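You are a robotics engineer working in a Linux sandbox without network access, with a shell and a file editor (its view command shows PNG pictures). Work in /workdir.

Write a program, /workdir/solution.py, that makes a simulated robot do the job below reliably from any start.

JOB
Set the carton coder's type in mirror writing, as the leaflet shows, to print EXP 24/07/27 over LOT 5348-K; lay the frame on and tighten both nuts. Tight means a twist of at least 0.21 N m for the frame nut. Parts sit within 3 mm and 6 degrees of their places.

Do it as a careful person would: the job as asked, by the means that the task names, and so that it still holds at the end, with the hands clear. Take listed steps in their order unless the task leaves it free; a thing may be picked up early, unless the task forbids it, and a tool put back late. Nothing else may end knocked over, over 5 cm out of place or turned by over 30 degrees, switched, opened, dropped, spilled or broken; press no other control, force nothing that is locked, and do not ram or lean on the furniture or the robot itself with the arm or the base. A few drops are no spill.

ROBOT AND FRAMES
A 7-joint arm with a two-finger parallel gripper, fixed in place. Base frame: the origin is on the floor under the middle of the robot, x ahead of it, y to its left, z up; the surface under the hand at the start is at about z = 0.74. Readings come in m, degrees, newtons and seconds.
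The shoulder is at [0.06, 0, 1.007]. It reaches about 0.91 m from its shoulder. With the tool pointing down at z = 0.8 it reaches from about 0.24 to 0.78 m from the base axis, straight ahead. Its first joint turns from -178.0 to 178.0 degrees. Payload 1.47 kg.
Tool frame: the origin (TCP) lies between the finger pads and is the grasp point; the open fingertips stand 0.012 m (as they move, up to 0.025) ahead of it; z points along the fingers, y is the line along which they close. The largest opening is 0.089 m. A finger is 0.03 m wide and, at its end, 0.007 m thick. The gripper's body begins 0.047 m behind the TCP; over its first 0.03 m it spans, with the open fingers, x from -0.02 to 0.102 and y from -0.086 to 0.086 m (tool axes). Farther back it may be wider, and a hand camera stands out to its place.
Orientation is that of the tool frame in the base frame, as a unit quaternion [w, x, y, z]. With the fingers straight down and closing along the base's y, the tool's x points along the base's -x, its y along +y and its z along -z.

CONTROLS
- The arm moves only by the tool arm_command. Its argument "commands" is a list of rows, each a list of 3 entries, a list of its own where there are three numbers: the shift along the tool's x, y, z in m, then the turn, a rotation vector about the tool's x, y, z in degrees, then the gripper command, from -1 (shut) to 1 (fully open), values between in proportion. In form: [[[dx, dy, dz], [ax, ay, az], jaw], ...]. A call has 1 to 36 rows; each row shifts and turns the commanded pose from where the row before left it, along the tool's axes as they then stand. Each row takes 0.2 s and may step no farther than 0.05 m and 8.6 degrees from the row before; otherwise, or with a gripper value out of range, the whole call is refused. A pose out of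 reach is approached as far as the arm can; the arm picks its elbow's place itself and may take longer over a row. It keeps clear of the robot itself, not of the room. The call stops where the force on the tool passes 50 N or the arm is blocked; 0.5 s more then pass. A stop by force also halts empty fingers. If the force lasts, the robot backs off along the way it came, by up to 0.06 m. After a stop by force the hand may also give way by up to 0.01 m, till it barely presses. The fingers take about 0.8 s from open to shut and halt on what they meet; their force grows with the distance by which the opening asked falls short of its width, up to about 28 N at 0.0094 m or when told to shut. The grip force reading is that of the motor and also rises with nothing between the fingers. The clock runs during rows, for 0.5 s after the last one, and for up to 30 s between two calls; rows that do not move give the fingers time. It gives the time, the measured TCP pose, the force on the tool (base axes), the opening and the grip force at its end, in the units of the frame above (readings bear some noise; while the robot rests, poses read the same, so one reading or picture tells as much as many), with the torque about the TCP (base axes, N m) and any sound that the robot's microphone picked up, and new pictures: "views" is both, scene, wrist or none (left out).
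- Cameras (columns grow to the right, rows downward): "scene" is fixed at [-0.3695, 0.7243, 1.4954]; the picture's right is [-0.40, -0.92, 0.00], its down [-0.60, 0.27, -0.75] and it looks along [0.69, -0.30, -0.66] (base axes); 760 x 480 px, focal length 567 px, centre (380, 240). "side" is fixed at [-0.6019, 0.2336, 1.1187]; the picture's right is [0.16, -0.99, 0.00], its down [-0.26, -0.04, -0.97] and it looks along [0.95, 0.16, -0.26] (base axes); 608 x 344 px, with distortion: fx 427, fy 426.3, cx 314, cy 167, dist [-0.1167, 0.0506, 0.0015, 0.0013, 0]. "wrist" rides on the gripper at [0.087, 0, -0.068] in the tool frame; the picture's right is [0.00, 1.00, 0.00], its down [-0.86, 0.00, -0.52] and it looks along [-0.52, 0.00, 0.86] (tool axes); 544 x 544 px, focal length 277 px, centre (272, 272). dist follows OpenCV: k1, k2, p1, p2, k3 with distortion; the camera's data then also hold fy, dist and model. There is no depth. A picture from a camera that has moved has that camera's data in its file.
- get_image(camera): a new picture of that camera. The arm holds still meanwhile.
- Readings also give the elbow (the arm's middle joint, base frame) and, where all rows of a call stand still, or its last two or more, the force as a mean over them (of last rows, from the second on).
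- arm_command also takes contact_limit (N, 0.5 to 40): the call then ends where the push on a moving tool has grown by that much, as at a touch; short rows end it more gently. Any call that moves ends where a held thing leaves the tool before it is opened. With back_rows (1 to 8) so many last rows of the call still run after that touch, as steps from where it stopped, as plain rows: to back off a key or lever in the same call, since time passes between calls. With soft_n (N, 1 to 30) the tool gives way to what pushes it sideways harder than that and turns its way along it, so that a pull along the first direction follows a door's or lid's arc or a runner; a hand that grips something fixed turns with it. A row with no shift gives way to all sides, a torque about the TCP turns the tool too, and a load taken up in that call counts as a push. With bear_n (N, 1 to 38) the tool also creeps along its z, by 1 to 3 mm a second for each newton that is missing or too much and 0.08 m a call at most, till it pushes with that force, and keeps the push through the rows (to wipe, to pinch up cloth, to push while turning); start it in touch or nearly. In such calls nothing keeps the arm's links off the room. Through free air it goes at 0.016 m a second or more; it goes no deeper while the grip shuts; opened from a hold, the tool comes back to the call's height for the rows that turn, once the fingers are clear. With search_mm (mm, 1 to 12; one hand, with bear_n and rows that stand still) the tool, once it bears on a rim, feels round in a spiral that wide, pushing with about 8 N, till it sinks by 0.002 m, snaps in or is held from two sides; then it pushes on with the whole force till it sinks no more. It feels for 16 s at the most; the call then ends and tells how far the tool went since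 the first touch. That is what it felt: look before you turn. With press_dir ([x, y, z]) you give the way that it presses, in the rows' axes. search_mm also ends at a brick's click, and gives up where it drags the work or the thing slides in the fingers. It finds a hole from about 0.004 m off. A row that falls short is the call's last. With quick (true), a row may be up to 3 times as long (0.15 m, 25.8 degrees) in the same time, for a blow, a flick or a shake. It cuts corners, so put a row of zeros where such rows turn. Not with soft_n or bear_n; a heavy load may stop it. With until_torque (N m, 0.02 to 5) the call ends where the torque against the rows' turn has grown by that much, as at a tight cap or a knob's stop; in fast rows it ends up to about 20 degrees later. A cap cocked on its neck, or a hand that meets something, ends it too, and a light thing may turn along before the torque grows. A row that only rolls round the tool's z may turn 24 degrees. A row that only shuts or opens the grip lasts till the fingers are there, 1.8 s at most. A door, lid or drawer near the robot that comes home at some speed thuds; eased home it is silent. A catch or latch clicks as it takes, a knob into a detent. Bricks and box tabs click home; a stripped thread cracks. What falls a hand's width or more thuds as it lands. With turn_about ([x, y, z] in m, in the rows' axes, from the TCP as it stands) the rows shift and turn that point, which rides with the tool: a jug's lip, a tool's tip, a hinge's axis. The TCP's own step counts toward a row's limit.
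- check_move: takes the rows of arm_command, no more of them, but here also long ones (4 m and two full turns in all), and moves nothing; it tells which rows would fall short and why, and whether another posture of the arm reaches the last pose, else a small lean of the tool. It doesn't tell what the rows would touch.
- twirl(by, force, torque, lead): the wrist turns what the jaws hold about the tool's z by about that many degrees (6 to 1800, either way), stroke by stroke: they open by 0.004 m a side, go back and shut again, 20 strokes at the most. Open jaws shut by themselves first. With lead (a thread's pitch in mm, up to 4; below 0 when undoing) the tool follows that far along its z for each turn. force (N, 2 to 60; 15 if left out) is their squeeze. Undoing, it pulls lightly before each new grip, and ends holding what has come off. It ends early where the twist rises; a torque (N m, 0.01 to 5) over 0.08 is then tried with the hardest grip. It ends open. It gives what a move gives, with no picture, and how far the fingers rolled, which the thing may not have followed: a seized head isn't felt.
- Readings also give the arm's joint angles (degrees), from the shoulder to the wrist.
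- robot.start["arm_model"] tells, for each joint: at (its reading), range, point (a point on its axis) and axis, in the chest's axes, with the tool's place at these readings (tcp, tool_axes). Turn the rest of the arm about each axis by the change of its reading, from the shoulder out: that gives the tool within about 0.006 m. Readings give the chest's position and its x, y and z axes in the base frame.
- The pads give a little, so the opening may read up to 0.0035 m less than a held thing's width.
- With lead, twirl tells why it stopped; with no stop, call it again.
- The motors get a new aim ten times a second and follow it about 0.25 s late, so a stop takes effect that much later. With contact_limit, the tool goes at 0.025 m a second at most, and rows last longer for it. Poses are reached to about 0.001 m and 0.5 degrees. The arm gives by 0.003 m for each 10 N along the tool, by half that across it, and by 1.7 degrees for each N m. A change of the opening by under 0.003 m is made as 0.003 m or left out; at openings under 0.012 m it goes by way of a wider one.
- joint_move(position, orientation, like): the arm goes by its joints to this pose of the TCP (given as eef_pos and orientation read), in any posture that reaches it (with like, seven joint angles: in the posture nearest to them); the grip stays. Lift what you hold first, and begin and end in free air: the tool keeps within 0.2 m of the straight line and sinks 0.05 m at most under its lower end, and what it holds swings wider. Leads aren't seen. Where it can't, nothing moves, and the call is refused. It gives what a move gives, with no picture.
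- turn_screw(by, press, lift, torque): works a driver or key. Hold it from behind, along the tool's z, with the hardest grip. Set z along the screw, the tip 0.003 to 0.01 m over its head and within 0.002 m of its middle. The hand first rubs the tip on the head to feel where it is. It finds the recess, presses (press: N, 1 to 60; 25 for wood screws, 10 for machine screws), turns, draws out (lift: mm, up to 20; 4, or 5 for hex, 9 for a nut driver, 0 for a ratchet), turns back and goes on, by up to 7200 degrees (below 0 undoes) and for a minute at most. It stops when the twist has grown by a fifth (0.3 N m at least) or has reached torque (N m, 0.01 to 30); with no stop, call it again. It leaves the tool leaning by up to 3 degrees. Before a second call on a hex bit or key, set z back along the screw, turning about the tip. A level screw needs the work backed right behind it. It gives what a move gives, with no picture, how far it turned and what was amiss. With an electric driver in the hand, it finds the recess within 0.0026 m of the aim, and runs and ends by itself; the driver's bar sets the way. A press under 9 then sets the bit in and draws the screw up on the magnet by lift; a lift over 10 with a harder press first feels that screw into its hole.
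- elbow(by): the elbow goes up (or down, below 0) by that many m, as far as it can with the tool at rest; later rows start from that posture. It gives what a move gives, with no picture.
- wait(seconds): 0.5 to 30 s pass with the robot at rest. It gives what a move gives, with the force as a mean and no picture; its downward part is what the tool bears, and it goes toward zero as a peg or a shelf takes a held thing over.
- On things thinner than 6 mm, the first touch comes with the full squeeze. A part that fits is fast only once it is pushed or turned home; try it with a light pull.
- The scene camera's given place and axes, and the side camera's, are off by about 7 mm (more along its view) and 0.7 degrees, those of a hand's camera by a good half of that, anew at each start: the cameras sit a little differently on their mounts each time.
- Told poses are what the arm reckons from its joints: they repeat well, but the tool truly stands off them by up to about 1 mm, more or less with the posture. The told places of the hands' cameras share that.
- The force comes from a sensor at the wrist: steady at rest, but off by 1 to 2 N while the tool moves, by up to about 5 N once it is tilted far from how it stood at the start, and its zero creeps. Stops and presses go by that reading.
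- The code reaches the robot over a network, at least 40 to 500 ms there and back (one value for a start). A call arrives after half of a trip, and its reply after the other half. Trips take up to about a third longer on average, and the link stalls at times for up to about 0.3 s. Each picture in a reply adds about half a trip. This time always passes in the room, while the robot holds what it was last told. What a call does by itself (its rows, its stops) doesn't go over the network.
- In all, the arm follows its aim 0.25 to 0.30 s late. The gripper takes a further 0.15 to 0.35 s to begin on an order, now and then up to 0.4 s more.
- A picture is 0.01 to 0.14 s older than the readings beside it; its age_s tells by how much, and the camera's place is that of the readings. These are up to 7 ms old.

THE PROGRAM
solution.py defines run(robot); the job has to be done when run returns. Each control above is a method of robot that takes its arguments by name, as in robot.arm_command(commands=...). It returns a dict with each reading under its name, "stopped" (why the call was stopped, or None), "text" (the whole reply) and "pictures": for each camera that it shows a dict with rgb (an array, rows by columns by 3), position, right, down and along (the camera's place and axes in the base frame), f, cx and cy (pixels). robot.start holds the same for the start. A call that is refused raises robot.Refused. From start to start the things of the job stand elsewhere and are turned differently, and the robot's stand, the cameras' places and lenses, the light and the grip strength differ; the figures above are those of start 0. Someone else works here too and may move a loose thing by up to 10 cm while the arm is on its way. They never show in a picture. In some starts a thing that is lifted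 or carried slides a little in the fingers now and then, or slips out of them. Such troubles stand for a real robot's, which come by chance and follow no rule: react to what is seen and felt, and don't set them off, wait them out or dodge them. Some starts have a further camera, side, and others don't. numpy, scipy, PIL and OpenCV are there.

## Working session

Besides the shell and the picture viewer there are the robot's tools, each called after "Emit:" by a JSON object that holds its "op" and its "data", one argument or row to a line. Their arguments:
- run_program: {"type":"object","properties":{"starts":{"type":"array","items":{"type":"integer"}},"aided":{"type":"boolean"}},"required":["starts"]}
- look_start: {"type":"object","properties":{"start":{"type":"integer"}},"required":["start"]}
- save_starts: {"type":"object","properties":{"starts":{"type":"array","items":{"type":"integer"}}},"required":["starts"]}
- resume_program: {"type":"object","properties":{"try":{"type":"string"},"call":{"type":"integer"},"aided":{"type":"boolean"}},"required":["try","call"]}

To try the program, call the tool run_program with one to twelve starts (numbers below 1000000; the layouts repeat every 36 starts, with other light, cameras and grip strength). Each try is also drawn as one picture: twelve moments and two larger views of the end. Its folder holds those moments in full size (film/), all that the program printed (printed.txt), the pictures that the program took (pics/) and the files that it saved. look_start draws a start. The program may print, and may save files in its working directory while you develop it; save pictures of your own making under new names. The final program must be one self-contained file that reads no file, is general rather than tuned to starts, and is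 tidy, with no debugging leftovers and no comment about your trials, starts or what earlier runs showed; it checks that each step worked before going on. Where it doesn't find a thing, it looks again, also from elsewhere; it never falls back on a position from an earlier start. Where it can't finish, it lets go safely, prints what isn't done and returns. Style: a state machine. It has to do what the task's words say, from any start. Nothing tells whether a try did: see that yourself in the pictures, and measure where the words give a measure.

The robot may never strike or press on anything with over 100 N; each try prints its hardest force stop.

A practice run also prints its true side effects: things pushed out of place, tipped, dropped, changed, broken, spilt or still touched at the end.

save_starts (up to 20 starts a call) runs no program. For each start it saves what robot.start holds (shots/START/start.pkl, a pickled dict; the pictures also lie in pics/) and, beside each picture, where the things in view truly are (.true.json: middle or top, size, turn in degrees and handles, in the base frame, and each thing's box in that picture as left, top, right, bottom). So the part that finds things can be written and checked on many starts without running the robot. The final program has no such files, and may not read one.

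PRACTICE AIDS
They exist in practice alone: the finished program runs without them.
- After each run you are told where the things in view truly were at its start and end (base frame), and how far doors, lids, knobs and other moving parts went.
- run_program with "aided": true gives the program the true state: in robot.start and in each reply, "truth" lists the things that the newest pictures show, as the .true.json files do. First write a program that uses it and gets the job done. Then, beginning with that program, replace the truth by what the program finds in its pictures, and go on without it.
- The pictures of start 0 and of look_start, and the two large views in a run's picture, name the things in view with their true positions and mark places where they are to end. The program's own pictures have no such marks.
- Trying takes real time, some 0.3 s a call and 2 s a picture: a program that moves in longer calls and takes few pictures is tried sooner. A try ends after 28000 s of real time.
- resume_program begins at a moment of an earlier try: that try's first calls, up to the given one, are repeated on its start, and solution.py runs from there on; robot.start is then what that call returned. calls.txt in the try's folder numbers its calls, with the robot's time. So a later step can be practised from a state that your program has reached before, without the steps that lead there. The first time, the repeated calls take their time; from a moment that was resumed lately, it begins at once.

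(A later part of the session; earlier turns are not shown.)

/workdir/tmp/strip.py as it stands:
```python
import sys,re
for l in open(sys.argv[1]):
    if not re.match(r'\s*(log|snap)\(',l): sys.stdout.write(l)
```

Emit:
{"op": "run_program", "data": {
  "starts": [39,52,53,55]
}}

```text
start 39: the program ran to its end; ended at 726 s after 292 calls; force stops 0; side effects: none; picture: runs/027_start39/film.png
truly, at the start (base frame, m): expiry word type block middle [0.323, -0.064, 0.757], turned 120.0 degrees; figure two type block middle [0.215, -0.422, 0.761], turned -138.0 degrees; figure four type block middle [0.296, -0.437, 0.761], turned -138.0 degrees; slash type block middle [0.592, -0.003, 0.761], turned -139.0 degrees; figure nought type block middle [0.127, -0.324, 0.761], turned -138.0 degrees; figure seven type block middle [0.716, -0.071, 0.761], turned -139.0 degrees; slash type block middle [0.549, 0.047, 0.761], turned -139.0 degrees; figure two type block middle [0.635, -0.053, 0.761], turned -139.0 degrees; figure seven type block middle [0.259, -0.471, 0.761], turned -138.0 degrees; lot word type block middle [0.413, 0.003, 0.757], turned 121.0 degrees; figure five type block middle [0.164, -0.29, 0.761], turned -138.0 degrees; figure three type block middle [0.208, -0.339, 0.761], turned -138.0 degrees; figure four type block middle [0.678, -0.103, 0.761], turned -139.0 degrees; figure eight type block middle [0.673, -0.02, 0.761], turned -139.0 degrees; dash type block middle [0.587, 0.08, 0.761], turned -139.0 degrees; letter k type block middle [0.252, -0.388, 0.761], turned -138.0 degrees
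truly, at the end (base frame, m): expiry word type block middle [0.399, -0.274, 0.769], turned -135.0 degrees; figure two type block middle [0.5, -0.173, 0.769], turned -135.0 degrees; figure four type block middle [0.404, -0.185, 0.769], turned -135.0 degrees; slash type block middle [0.447, -0.227, 0.769], turned -135.0 degrees; figure nought type block middle [0.46, -0.214, 0.769], turned -135.0 degrees; figure seven type block middle [0.474, -0.2, 0.769], turned -135.0 degrees; slash type block middle [0.487, -0.187, 0.769], turned -136.0 degrees; figure two type block middle [0.42, -0.254, 0.769], turned -135.0 degrees; figure seven type block middle [0.514, -0.16, 0.769], turned -135.0 degrees; lot word type block middle [0.357, -0.232, 0.769], turned -135.0 degrees; figure five type block middle [0.377, -0.211, 0.769], turned -135.0 degrees; figure three type block middle [0.391, -0.198, 0.769], turned -135.0 degrees; figure four type block middle [0.433, -0.24, 0.769], turned -135.0 degrees; figure eight type block middle [0.418, -0.171, 0.769], turned -135.0 degrees; dash type block middle [0.431, -0.158, 0.769], turned -135.0 degrees; letter k type block middle [0.444, -0.145, 0.769], turned -135.0 degrees
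Not finished: a nut binds before it is down. Not in place: nut, nut
left 2 real 737

start 52: the program ran to its end; ended at 991 s after 340 calls; force stops 0; side effects: none; picture: runs/027_start52/film.png
truly, at the start (base frame, m): expiry word type block middle [0.272, 0.303, 0.757], turned -33.0 degrees; figure two type block middle [0.612, 0.228, 0.761], turned -46.0 degrees; figure four type block middle [0.625, 0.31, 0.761], turned -46.0 degrees; slash type block middle [0.158, 0.511, 0.761], turned -32.0 degrees; figure nought type block middle [0.517, 0.137, 0.761], turned -46.0 degrees; figure seven type block middle [0.185, 0.649, 0.761], turned -32.0 degrees; slash type block middle [0.123, 0.455, 0.761], turned -32.0 degrees; figure two type block middle [0.192, 0.567, 0.761], turned -32.0 degrees; figure seven type block middle [0.66, 0.274, 0.761], turned -46.0 degrees; lot word type block middle [0.358, 0.126, 0.757], turned -105.0 degrees; figure five type block middle [0.483, 0.173, 0.761], turned -46.0 degrees; figure three type block middle [0.53, 0.219, 0.761], turned -46.0 degrees; figure four type block middle [0.227, 0.623, 0.761], turned -32.0 degrees; figure eight type block middle [0.15, 0.593, 0.761], turned -32.0 degrees; dash type block middle [0.08, 0.481, 0.761], turned -32.0 degrees; letter k type block middle [0.578, 0.265, 0.761], turned -46.0 degrees
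truly, at the end (base frame, m): expiry word type block middle [0.416, 0.328, 0.769], turned -45.0 degrees; figure two type block middle [0.314, 0.43, 0.769], turned -45.0 degrees; figure four type block middle [0.326, 0.333, 0.769], turned -45.0 degrees; slash type block middle [0.369, 0.376, 0.769], turned -45.0 degrees; figure nought type block middle [0.355, 0.389, 0.769], turned -45.0 degrees; figure seven type block middle [0.341, 0.403, 0.769], turned -44.0 degrees; slash type block middle [0.329, 0.416, 0.769], turned -45.0 degrees; figure two type block middle [0.396, 0.349, 0.769], turned -45.0 degrees; figure seven type block middle [0.302, 0.443, 0.769], turned -45.0 degrees; lot word type block middle [0.373, 0.286, 0.769], turned -45.0 degrees; figure five type block middle [0.353, 0.306, 0.769], turned -45.0 degrees; figure three type block middle [0.339, 0.32, 0.769], turned -45.0 degrees; figure four type block middle [0.382, 0.362, 0.769], turned -45.0 degrees; figure eight type block middle [0.313, 0.347, 0.769], turned -45.0 degrees; dash type block middle [0.299, 0.36, 0.769], turned -45.0 degrees; letter k type block middle [0.286, 0.374, 0.769], turned -45.0 degrees
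Done: the type is set, the frame is on and both nuts are tight.
left 0 real 1020

start 53: the program ran to its end; ended at 1034 s after 355 calls; force stops 0; side effects: none; picture: runs/027_start53/film.png
truly, at the start (base frame, m): expiry word type block middle [0.196, 0.497, 0.757], turned -20.0 degrees; figure two type block middle [0.602, 0.288, 0.761], turned -45.0 degrees; figure four type block middle [0.613, 0.37, 0.761], turned -45.0 degrees; slash type block middle [0.168, 0.638, 0.761], turned -44.0 degrees; figure nought type block middle [0.508, 0.194, 0.761], turned -45.0 degrees; figure seven type block middle [0.223, 0.768, 0.761], turned -44.0 degrees; slash type block middle [0.123, 0.59, 0.761], turned -44.0 degrees; figure two type block middle [0.214, 0.686, 0.761], turned -44.0 degrees; figure seven type block middle [0.648, 0.334, 0.761], turned -45.0 degrees; lot word type block middle [0.38, 0.239, 0.757], turned -40.0 degrees; figure five type block middle [0.473, 0.23, 0.761], turned -45.0 degrees; figure three type block middle [0.52, 0.276, 0.761], turned -45.0 degrees; figure four type block middle [0.259, 0.734, 0.761], turned -44.0 degrees; figure eight type block middle [0.178, 0.72, 0.761], turned -44.0 degrees; dash type block middle [0.087, 0.625, 0.761], turned -44.0 degrees; letter k type block middle [0.566, 0.323, 0.761], turned -45.0 degrees
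truly, at the end (base frame, m): expiry word type block middle [0.45, 0.435, 0.769], turned -45.0 degrees; figure two type block middle [0.35, 0.536, 0.769], turned -45.0 degrees; figure four type block middle [0.417, 0.468, 0.769], turned -45.0 degrees; slash type block middle [0.404, 0.482, 0.769], turned -45.0 degrees; figure nought type block middle [0.39, 0.495, 0.769], turned -45.0 degrees; figure seven type block middle [0.337, 0.549, 0.769], turned -45.0 degrees; slash type block middle [0.364, 0.522, 0.769], turned -45.0 degrees; figure two type block middle [0.43, 0.455, 0.769], turned -45.0 degrees; figure seven type block middle [0.377, 0.509, 0.769], turned -45.0 degrees; lot word type block middle [0.408, 0.392, 0.769], turned -45.0 degrees; figure five type block middle [0.388, 0.413, 0.769], turned -45.0 degrees; figure three type block middle [0.374, 0.426, 0.769], turned -45.0 degrees; figure four type block middle [0.361, 0.44, 0.769], turned -45.0 degrees; figure eight type block middle [0.348, 0.453, 0.769], turned -45.0 degrees; dash type block middle [0.334, 0.466, 0.769], turned -45.0 degrees; letter k type block middle [0.321, 0.48, 0.769], turned -45.0 degrees
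Done: the type is set, the frame is on and both nuts are tight.
left 0 real 1053

start 55: the program ran to its end; ended at 966 s after 352 calls; force stops 0; side effects: none; picture: runs/027_start55/film.png
truly, at the start (base frame, m): expiry word type block middle [0.286, 0.127, 0.757], turned 143.0 degrees; figure two type block middle [0.475, -0.304, 0.761], turned -98.0 degrees; figure four type block middle [0.547, -0.264, 0.761], turned -98.0 degrees; slash type block middle [0.48, 0.252, 0.761], turned -91.0 degrees; figure nought type block middle [0.344, -0.285, 0.761], turned -98.0 degrees; figure seven type block middle [0.613, 0.299, 0.761], turned -91.0 degrees; slash type block middle [0.415, 0.253, 0.761], turned -91.0 degrees; figure two type block middle [0.546, 0.25, 0.761], turned -91.0 degrees; figure seven type block middle [0.54, -0.313, 0.761], turned -98.0 degrees; lot word type block middle [0.307, 0.276, 0.757], turned 173.0 degrees; figure five type block middle [0.351, -0.236, 0.761], turned -98.0 degrees; figure three type block middle [0.416, -0.245, 0.761], turned -98.0 degrees; figure four type block middle [0.612, 0.249, 0.761], turned -91.0 degrees; figure eight type block middle [0.547, 0.3, 0.761], turned -91.0 degrees; dash type block middle [0.415, 0.303, 0.761], turned -91.0 degrees; letter k type block middle [0.482, -0.255, 0.761], turned -98.0 degrees
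truly, at the end (base frame, m): expiry word type block middle [0.476, -0.061, 0.769], turned -90.0 degrees; figure two type block middle [0.476, 0.081, 0.769], turned -91.0 degrees; figure four type block middle [0.416, 0.006, 0.769], turned -90.0 degrees; slash type block middle [0.476, 0.006, 0.769], turned -90.0 degrees; figure nought type block middle [0.476, 0.025, 0.769], turned -90.0 degrees; figure seven type block middle [0.476, 0.044, 0.769], turned -90.0 degrees; slash type block middle [0.476, 0.063, 0.769], turned -90.0 degrees; figure two type block middle [0.476, -0.033, 0.769], turned -90.0 degrees; figure seven type block middle [0.476, 0.101, 0.769], turned -90.0 degrees; lot word type block middle [0.416, -0.061, 0.769], turned -90.0 degrees; figure five type block middle [0.416, -0.032, 0.769], turned -90.0 degrees; figure three type block middle [0.416, -0.014, 0.769], turned -90.0 degrees; figure four type block middle [0.476, -0.013, 0.769], turned -90.0 degrees; figure eight type block middle [0.416, 0.025, 0.769], turned -90.0 degrees; dash type block middle [0.416, 0.044, 0.769], turned -90.0 degrees; letter k type block middle [0.416, 0.063, 0.769], turned -90.0 degrees
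Done: the type is set, the frame is on and both nuts are tight.
left 0 real 1046
```

```bash
cd /workdir; python3 tmp/ev.py 027; grep -h -E "tight |\? check" runs/027*/log.txt | cut -c1-160
```

```text
027_start39 felt 0 relays 0 holder 0.70 | [26]search:EXP ; [28]sits:EXP -0.01 ; [36]sits:EXP 0.01 ; [44]sits:EXP 0.04 ; [277]sits:frame 0.69 ; [291] GIVEUP a nut binds before it is down
027_start52 felt 0 relays 1 holder 0.62 | [46] LOST <233.0 421.3 819.9 ; [46]search:EXP ; [173] LOST <358.0 125.3 772.0 ; [173]search:LOT ; [175]sits:LOT -0.01 ; [177] LOST <357.9 125.4 772.0 ; [177]search:LOT ; [179]sits:LOT 0.01 ; [181] LOST <358.0 125.1 772.0 ; [181]search:LOT ; [183]sits:LOT 0.05 ; [280]held:blank 0.92 z-6.2 r0.0 ; [302]sits:frame 0.70
027_start53 felt 0 relays 4 holder 0.67 | [155] NOTE unwind [63.3, 16.1, -0.5, 133.9, -35.0, -5.0, 29. ; [157] NOTE unwound [54.5, -20.1, 1.3, 125.1, 0.6, 75.0, -0.4
027_start55 felt 1 relays 1 holder 0.74 | [223]held:4 0.84 z-5.5 r0.0 ; [249] LOST <415.6 61.5 850.1 ; [249]search:- ; [251]sits:- 0.00 ; [284]held:blank 0.62 z-5.1 r0.0 ; [352]sits:clock 0.69
[291] tight 0.0034
[317] tight -0.0004
[336] tight 0.0015
[332] tight -0.0003
[351] tight -0.0003
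[331] tight -0.0010
[348] tight -0.0001
```

```bash
cd /workdir && ls runs | tail -8 && wc -l src/* && cat build.sh
```

```text
026_start14
026_start18
026_start32
026_start7
027_start39
027_start52
027_start53
027_start55
   187 src/1_base.py
   359 src/2_picture.py
    74 src/3_holder.py
   188 src/4_blocks.py
   164 src/5_parts.py
    95 src/5_tumbled.py
   190 src/6_arm.py
   362 src/7_bench.py
   444 src/8_job.py
    36 src/collect.py
    97 src/dev.py
    20 src/exp1.py
    21 src/exp2.py
    22 src/exp3.py
  2259 total
#!/bin/bash
# ./build.sh [dev "RESUME=('010_start0',55); EXTRA=1; STOP=3" | final]
cd /workdir
cat src/[0-9]_*.py > tmp/sol.py
if [ "$1" = final ]; then python3 tmp/strip.py tmp/sol.py > solution.py
else (cat tmp/sol.py src/${1:-dev}.py; echo "RESUME=None; EXTRA=0; STOP=0; DROPS={}; LABELS=None"; echo "$2") > solution.py; fi
printf '\ndef log(*a): pass\ndef snap(*a): pass\n' >> tmp/sol.py
python3 -m py_compile solution.py && wc -l solution.py
```

```bash
cd /workdir && cat src/8_job.py
```

```text
# --------------------------------------------------------------------------------------------
# The job

# Places to look from, in the holder's frame; the first round covers the trays and the bench's front.
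FIRST_ROUND = ((-0.24, -0.15), (-0.44, -0.10), (-0.42, 0.08), (-0.27, 0.06), (0.0, 0.12), (0.27, 0.06),
               (0.44, 0.05), (0.42, -0.12), (0.21, -0.15), (0.0, -0.14))
STATIONS = tuple((x, y) for x in np.arange(-0.5, 0.51, 0.125) for y in (-0.16, -0.02, 0.12))
MOST_TRIES = 16


class GiveUp(Exception):
    """The job can't be finished."""


@dataclass
class Step:
    label: str
    seat: np.ndarray    # where the part is to end, in the holder's frame
    tries: int = 0
    misses: int = 0     # grips that came to nothing; the next try takes another


@dataclass(frozen=True)
class Entry:
    """How a part goes into its seat."""
    free: float         # the height at which it is still clear of everything
    push: float         # N
    home: float         # the height below which it is in


BLOCK_ENTRY = Entry(POCKET_DEPTH + 0.003, 10.0, 0.0017)
ENTRIES = {"frame": Entry(0.028, 5.0, 0.0025), "nut": Entry(0.015, 3.0, 0.008)}


def job_steps():
    blocks = [Step(label, pose_of((x, y, BLOCK_HEIGHT - POCKET_DEPTH))) for label, x, y in pockets()]
    nuts = [Step("nut", pose_of((x, 0.0, FRAME_THICKNESS + NUT_HEIGHT))) for x in (STUD_X, -STUD_X)]
    return blocks + [Step("frame", pose_of(UP * FRAME_THICKNESS))] + nuts


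def viewpoint(point, height=0.25):
    """A pose of the tool that has the camera at this height over a point of the bench."""
    reach, heading = radius(point), azimuth(point)
    axes = tool_axes(heading, np.interp(reach, (0.35, 0.6), (0.0, 28.0)))
    eye = SHOULDER + direction(heading) * np.clip(reach + np.interp(reach, (0.35, 0.6), (0.04, 0.0)), 0.36, 0.8)
    eye[2] = BENCH_Z + height
    return pose_of(eye - axes @ CAMERA_IN_TOOL, axes)


class Job:
    """The state machine: each state does its work and returns the next state."""

    def __init__(self, robot):
        self.robot = robot
        self.arm = Arm(robot)
        self.steps = job_steps()
        self.bench = None
        self.part = None        # the part in hand or about to be taken
        self.grip = None
        self.taken_from = None
        self.lost_at = None

    def run(self):
        state = self.find_holder
        try:
            while state:
                state = state()
        except GiveUp as reason:
            self.give_up(reason)

    @property
    def step(self):
        return self.steps[0]

    # ---- getting to know the bench

    def find_holder(self):
        """Spots the holder in the first pictures, or else by looking round, and looks at it from above."""
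        start, arm = self.robot.start, self.arm
        pictures = [WristPicture(start, arm.mount) if name == "wrist" else Picture(shot)
                    for name, shot in start["pictures"].items()]
        hints = sorted((spot_holder(p, (0.2, 0.1), 0.9, 0.006) for p in pictures), key=lambda hint: -hint[1])
        places = [pose[:3, 3] for pose, score in hints if score > 0.3]
        places += [SHOULDER + 0.5 * direction(bearing) for bearing in (60, 25, -10, -45, -80, 95)]
        for place in places:
            if not arm.jump(viewpoint(place, 0.33)):
                arm.move(viewpoint(place, 0.33))
            pose, score = spot_holder(arm.look(), place, 0.3, 0.003)
            if score > 0.3:
                self.bench = Bench(pose)
                if self.calibrate():
                    return self.survey
        raise GiveUp("the holder wasn't found")

    def calibrate(self):
        """Fits the holder's pose and the camera's mount to views from three sides."""
        arm, holder = self.arm, self.bench.holder
        if abs(wrap(yaw_of(holder) + 90 - azimuth(holder[:3, 3]))) > 90:
            holder = holder @ level_pose(0, 0, 0, 180)
        pictures = [arm.look(holder @ pose_of((x, y, z), tool_axes(heading))) for x, y, z, heading in (
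            (-0.05, 0.0, 0.12, 0.0), (0.0, -0.02, 0.13, 90.0), (-0.02, 0.0, 0.10, 180.0), (0.09, 0.0, 0.10, 180.0))]
        rough = fit_edges([p.painted(holder_blue) for p in pictures], holder_outline, holder,
                          (10, 10, 0, 0, 0, 3), (30.0, 16.0, 8.0, 4.0), arm.mount)
        fit = fit_edges(pictures, holder_edges, right_way_round(rough.pose, pictures),
                        (10, 10, 0, 0.2, 0.2, 3), (3.0, 2.0, 1.5), arm.mount)
        self.bench = Bench(level_pose(*fit.pose[:3, 3], yaw_of(fit.pose)))
        log("cal", fit.share, fit.count, fit.pose, inverse(arm.mount.told) @ arm.mount.pose)
        if fit.share < 0.75:
            arm.mount.pose = arm.mount.told.copy()
        return fit.share >= 0.75

    def follow_holder(self):
        """Finds the holder anew when it isn't where it was."""
        arm, old = self.arm, self.bench.holder
        rough, _ = spot_holder(self.look_over(old[:3, 3], 0.33), old[:3, 3], 0.3, 0.003)
        rough = max((rough, rough @ level_pose(0, 0, 0, 180)), key=lambda pose: pose[:3, 0] @ old[:3, 0])
        pictures = [arm.look(rough @ pose_of((x, 0.0, 0.12), tool_axes(180.0))) for x in (-0.02, 0.09)]
        rough = fit_edges([p.painted(holder_blue) for p in pictures], holder_outline, rough,
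                          (10, 10, 0, 0, 0, 3), (16.0, 8.0, 4.0)).pose
        fit = fit_edges(pictures, self.bench.holder_edges, rough, (3, 3, 0, 0, 0, 1), (3.0, 2.0, 1.5))
        log("NOTE follow", fit.share, inverse(old) @ fit.pose)
        if fit.share < 0.5:
            raise GiveUp("the holder was lost from view")
        self.bench.move_holder(fit.pose)

    def can_visit(self, *tools):
        """Whether the arm gets to these poses; it first goes back to its upright posture where that helps."""
        arm, bearing = self.arm, azimuth(self.bench.holder[:3, 3])
        arm.unwind(bearing, 110.0)
        return arm.can_visit(*tools) or arm.unwind(bearing, 45.0) and arm.can_visit(*tools)

    def look_over(self, point, height=0.25):
        view = viewpoint(point, height)
        self.can_visit(view)
        return self.arm.look(*self.arm.route(view))

    def survey(self):
        for x, y in FIRST_ROUND:
            self.bench.note(self.look_over(apply(self.bench.holder, (x, y, 0.0))))
        return self.choose

    def candidates(self):
        return [part for part in self.bench.loose if part.label == self.step.label]

    def choose(self):
        """Picks the part for the next step: one that has fallen, or else the nearest."""
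        if not self.steps:
            return self.inspect
        if not self.candidates():
            return self.search
        self.part = min(self.candidates(), key=lambda part: (part.upright, apart(part.pose, self.bench.holder)))
        return self.approach

    def lose(self, where=None):
        """Forgets the place of the present part, which has gone missing near a pose or has left the hand."""
        where = next(pose for pose in (where, self.arm.slipped_at, self.arm.pose) if pose is not None)
        log("LOST", where)
        self.bench.loose = [part for part in self.bench.loose if part is not self.part]
        self.part, self.grip, self.lost_at = None, None, where[:3, 3]
        return self.search

    def search(self):
        """Looks for the missing parts of the present kind, standing or fallen, first around where one was lost."""
        bench, label = self.bench, self.step.label
        wanted = sum(step.label == label for step in self.steps)
        origin = bench.holder[:3, 3] if self.lost_at is None else self.lost_at
        stations = sorted((apply(bench.holder, (x, y, 0.0)) for x, y in STATIONS),
                          key=lambda point: np.linalg.norm(point - origin))
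        examined = []
        for point in [origin] + stations:
            picture = self.look_over(point)
            snap(self, "search", picture)
            seat = bench.holder @ self.step.seat
            if label != "nut" and picture.favours(seat) > 0.3 and sits_in(picture, label, seat):
                return self.finish_step(seat)
            bench.note(picture, but="blank")     # from afar, any wide block on its side looks blank
            if len(self.candidates()) < wanted and label != "frame":
                for spot in spot_fallen(bench.unknown_in(picture), label, bench.floor)[:3]:
                    before = sum(np.linalg.norm(spot - other) < 0.015 for other in examined)
                    examined.append(spot)
                    if before < 3 and self.examine(spot, before):
                        break
            if len(self.candidates()) >= wanted:
                break
        if not self.candidates():
            raise GiveUp(f"the part '{label}' wasn't found")
        return self.choose

    def examine(self, point, before):
        """Looks from three sides at what may be the missing part, closer for each look before. True if it is."""
        above, aside = viewpoint(point, 0.2 - 0.015 * before), 0.08 * direction(azimuth(point) + 90)
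        pictures = []
        for shift in (0 * aside, aside, -aside):
            pictures.append(self.bench.unknown_in(self.arm.look(*self.arm.route(shifted(above, shift)))))
            snap(self, "examine", pictures[-1])
        part = find_fallen(pictures, self.step.label, point, 0.62 - 0.06 * before)
        if part is None:
            return False
        if part.pose[2, 2] > np.cos(np.radians(3.0)):
            level = replace(part, pose=level_pose(*part.pose[:3, 3], yaw_of(part.pose)))
            part = next(filter(None, (self.refit(picture, level) for picture in pictures)), part)
        self.bench.loose.append(part)
        return part.label == self.step.label

    # ---- taking a part

    def refit(self, picture, part):
        """The part as this close picture shows it, or None."""
        if part.label == "frame":
            return fit_frame(picture, part.pose)
        if not part.upright:
            fit = fit_fallen([self.bench.unknown_in(picture, but=part)], part.label, part.pose, (0.5, 0.5, 0.5, 1, 1, 1))
            log("refit", fit.share, fit.count)
            return replace(part, pose=fit.pose) if fit.share > 0.5 else part
        if part.label == "nut":
            nuts = find_nuts(picture, lambda *_: part.pose[2, 3] - NUT_HEIGHT, part.pose[:3, 3])
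            return min(nuts, key=lambda nut: apart(nut.pose, part.pose), default=None)
        return fit_block(picture, part.pose, block_width(part.label), yaw_of(part.pose))

    def choose_grip(self):
        """The best grip that the arm has the reach for; after a miss, the next best."""
        def in_reach(grip):
            place = self.seat_for(grip, self.bench.holder) if grip.direct else grip.place
            return self.can_visit(self.part.pose @ grip.hold, place @ grip.hold)

        planner = Planner(self.bench, self.part)
        grips = list(islice(filter(in_reach, planner.grips()), self.step.misses + 1)) or list(islice(planner.grips(), 1))
        if not grips:
            raise GiveUp(f"there is no way to take hold of the part '{self.part.label}'")
        return grips[self.step.misses % len(grips)]

    def approach(self):
        """Goes over the part and makes sure of its place and its kind."""
        arm, part, step = self.arm, self.part, self.step
        step.tries += 1
        if step.tries > MOST_TRIES:
            raise GiveUp(f"the part '{step.label}' couldn't be put in place")
        self.grip = self.choose_grip()
        picture = arm.look(*arm.route(shifted(part.pose @ self.grip.hold, UP * HOVER)), opening=self.grip.opening)
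        seen = self.refit(picture, part)
        log("approach", part, seen, self.grip, self.grip.place, arm.reading["joint angles"])
        if seen is None or seen.label != part.label:
            snap(self, "missed", picture)
            step.misses += step.tries > 2
            return self.lose(part.pose)
        change = inverse(part.pose) @ seen.pose
        part.pose, part.trust = seen.pose, seen.trust
        if np.linalg.norm(change[:3, 3]) > 0.005 or abs(yaw_of(change)) > 6 and part.label != "nut":
            return self.approach
        return self.take

    def take(self):
        """Lowers the open hand round the part, shuts it and lifts."""
        arm, part, grip = self.arm, self.part, self.grip
        tool = part.pose @ grip.hold
        back = UP - tool[2, 1] * tool[:3, 1]
        if arm.move(shifted(tool, 0.035 * back / back[2])):
            arm.move(tool, pace=0.005, touch=6.0, rest=1)
        if np.linalg.norm(arm.pose[:3, 3] - tool[:3, 3]) < 0.003:
            arm.set_opening(0.0)
        log("shut", arm.opening, grip.width, inverse(tool) @ arm.pose)
        if not arm.holding or abs(arm.opening - grip.width) > 0.0035:
            log("NOTE miss", arm.reading["stopped"], arm.opening)
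            arm.set_opening(grip.opening)
            arm.raise_by(HOVER)
            self.step.misses += 1
            return self.lose(part.pose)
        held = inverse(arm.pose) @ part.pose
        held[1, 3] = 0.0
        self.grip = replace(grip, hold=inverse(held), width=arm.opening)
        self.bench.loose.remove(part)
        self.taken_from = part.pose
        if arm.raise_by(0.02, pace=0.01):
            arm.raise_by(TRAVEL_Z - arm.aim[2, 3])
        if not arm.holding:
            return self.lose()
        return self.deliver if grip.direct else self.stand_aside

    def carry(self, place):
        """Brings the part in hand over a place, and takes a picture."""
        tool = place @ self.grip.hold
        return self.arm.look(*self.arm.route(shifted(tool, UP * (TRAVEL_Z - tool[2, 3]))))

    def is_over(self, place):
        return self.arm.holding and apart(self.arm.pose, place @ self.grip.hold) < 0.008

    def sits_in_hand(self, picture):
        """Measures how the part has slid in the fingers. False if it can't be made out."""
        expected = picture.tool @ inverse(self.grip.hold)
        fit = fit_held(picture, self.part.label, expected)
        log("held", fit.share, inverse(expected) @ fit.pose)
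        snap(self, "hover", picture)
        self.part.pose = expected
        if fit.share < (0.65 if self.part.label == "frame" else 0.45):
            return False
        if self.part.label == "frame" or expected[2, 3] - fit.pose[2, 3] > 0.0012:
            self.part.pose = fit.pose
            self.grip.hold = inverse(fit.pose) @ picture.tool
        return True

    def height_over(self, place):
        return (self.arm.pose @ inverse(self.grip.hold))[2, 3] - place[2, 3]

    def lower(self, place, free, touch):
        """Lowers the part in hand towards a place until it touches; it is lined up at the height 'free' above."""
        arm, tool = self.arm, place @ self.grip.hold
        foot = apply(inverse(self.grip.hold), -UP * part_height(self.part.label))
        if arm.move(shifted(tool, UP * free), pace=0.005, touch=6.0, rest=1):
            arm.settle(shifted(tool, UP * free), foot)
            arm.raise_by(tool[2, 3] - arm.pose[2, 3] - touch * 0.0003 - 0.002, pace=0.002, touch=touch)
        log("lowered", self.height_over(place), bool(arm.reading["stopped"]), (apply(inverse(place) @ arm.pose, foot) * 1e3).round(1))

    def release(self):
        """Opens the hand, rises and takes a picture."""
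        self.arm.set_opening(min(self.grip.width + RELEASE_ROOM, FULL_OPENING))
        return self.arm.look(shifted(self.arm.aim, UP * HOVER))

    def put_down(self):
        """Puts the part in hand on the first free place that it gets down to, and gives that place."""
        arm = self.arm
        others = () if self.part.label == "frame" else Planner(self.bench, self.part).standing_places(self.grip)
        for place in chain([] if self.grip.direct else [self.grip.place], islice(others, 2), [self.taken_from]):
            self.carry(place)
            if self.is_over(place):
                self.lower(place, 0.008, 4.0)
            if not arm.holding:
                return None
            if self.is_over(place) and self.height_over(place) < 0.006:
                snap(self, "down", self.release())
                return place
        arm.raise_by(BENCH_Z - arm.aim[2, 3], pace=0.005, touch=4.0)
        self.release()
        return None

    def stand_aside(self):
        """Puts the part in hand down where a better grip can take it."""
        place = self.put_down()
        log("place", place, self.grip, self.arm.reading["joint angles"])
        if place is None:
            return self.lose()
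        self.part.pose = place
        self.step.misses = self.step.misses + 1 if place is self.taken_from else 0
        if not self.part.upright:
            return self.lose(place)
        self.bench.loose.append(self.part)
        return self.approach

    # ---- putting parts in their places

    def holder_in(self, picture):
        """The holder's pose as a close picture with a block in hand shows it, or None."""
        model = partial(self.bench.holder_edges, held=self.part)
        fit = fit_edges([picture], model, self.bench.holder, (1, 1, 0.5, 0.05, 0.05, 0.2), (3.0, 2.0, 1.5))
        log("holder", fit.share, fit.count, inverse(self.bench.holder) @ fit.pose)
        if fit.share < 0.45:
            return None
        return fit.pose if fit.count > 60 else self.bench.holder

    def seat_for(self, grip, holder):
        """The present step's seat; a part that is alike in several ways is turned to suit the hand."""
        seat = holder @ self.step.seat
        heading = split_axes(grip.hold)[0]
        if self.step.label == "nut":
            return seat @ level_pose(0, 0, 0, azimuth(seat[:3, 3]) - yaw_of(seat) - heading)
        return seat @ level_pose(0, 0, 0, 180 if self.step.label in SYMMETRIC and abs(heading) < 90 else 0)

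    def deliver(self):
        """Carries the part to its seat and lowers it in, feeling for the way where it catches."""
        arm, label = self.arm, self.step.label
        entry = ENTRIES.get(label, BLOCK_ENTRY)
        for _ in range(2):
            seat = self.seat_for(self.grip, self.bench.holder)
            picture = self.carry(seat)
            if not arm.holding:
                return self.lose()
            if not self.is_over(seat) or not self.sits_in_hand(picture):
                break
            holder = self.bench.holder if label in ENTRIES else self.holder_in(picture)
            if holder is None:
                self.follow_holder()
                continue
            seat = self.seat_for(self.grip, holder)
            self.lower(seat, entry.free, entry.push)
            if arm.holding and self.height_over(seat) > entry.home:
                arm.feel_in(max(entry.push, 8.0))
                log("felt", self.height_over(seat), inverse(seat @ self.grip.hold) @ arm.pose)
            if not arm.holding:
                return self.lose()
            if self.height_over(seat) < entry.home + 0.0015:
                self.part.pose = seat
                return self.tighten if label == "nut" else self.let_go
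        return self.stand_aside

    def let_go(self):
        """Lets go of a block or of the frame, and checks that it sits in its seat."""
        picture = self.release()
        snap(self, "after", picture)
        if not sits_in(picture, self.step.label, self.part.pose):
            return self.lose(self.part.pose)
        return self.finish_step(self.part.pose)

    def tighten(self):
        """Runs the nut down its stud until, with a fresh grip, it stands fast against the full twist."""
        for _ in range(7):
            if self.arm.screw():
                log("tight", self.height_over(self.part.pose))
                if self.height_over(self.part.pose) > 0.003:
                    raise GiveUp("a nut binds before it is down")
                snap(self, "after", self.release())
                return self.finish_step(self.part.pose)
        raise GiveUp("a nut doesn't come tight")

    def finish_step(self, seat):
        self.bench.fitted.append(Part(self.steps.pop(0).label, seat, 1.0))
        self.part = self.grip = self.lost_at = None
        return self.choose

    # ---- ending

    def inspect(self):
        """Reads the finished work from above, and leaves the hand high over it."""
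        doubts = self.bench.fitted
        for x in (0.0, 0.07, -0.07):
            picture = self.look_over(apply(self.bench.holder, (x, 0.0, 0.0)))
            snap(self, "inspect", picture)
            doubts = [part for part in doubts if not sits_in(picture, part.label, part.pose)]
            if not doubts:
                print("Done: the type is set, the frame is on and both nuts are tight.")
                return
        print("All steps were made, but these parts weren't seen in place:", ", ".join(p.label for p in doubts))

    def give_up(self, reason):
        """Puts down what the hand holds, lifts it clear and tells what isn't done."""
        arm = self.arm
        if arm.holding:
            self.put_down()
        arm.raise_by(max(TRAVEL_Z - arm.aim[2, 3], 0.0) + HOVER)
        print(f"Not finished: {reason}. Not in place:", ", ".join(step.label for step in self.steps))


def run(robot):
    Job(robot).run()
```

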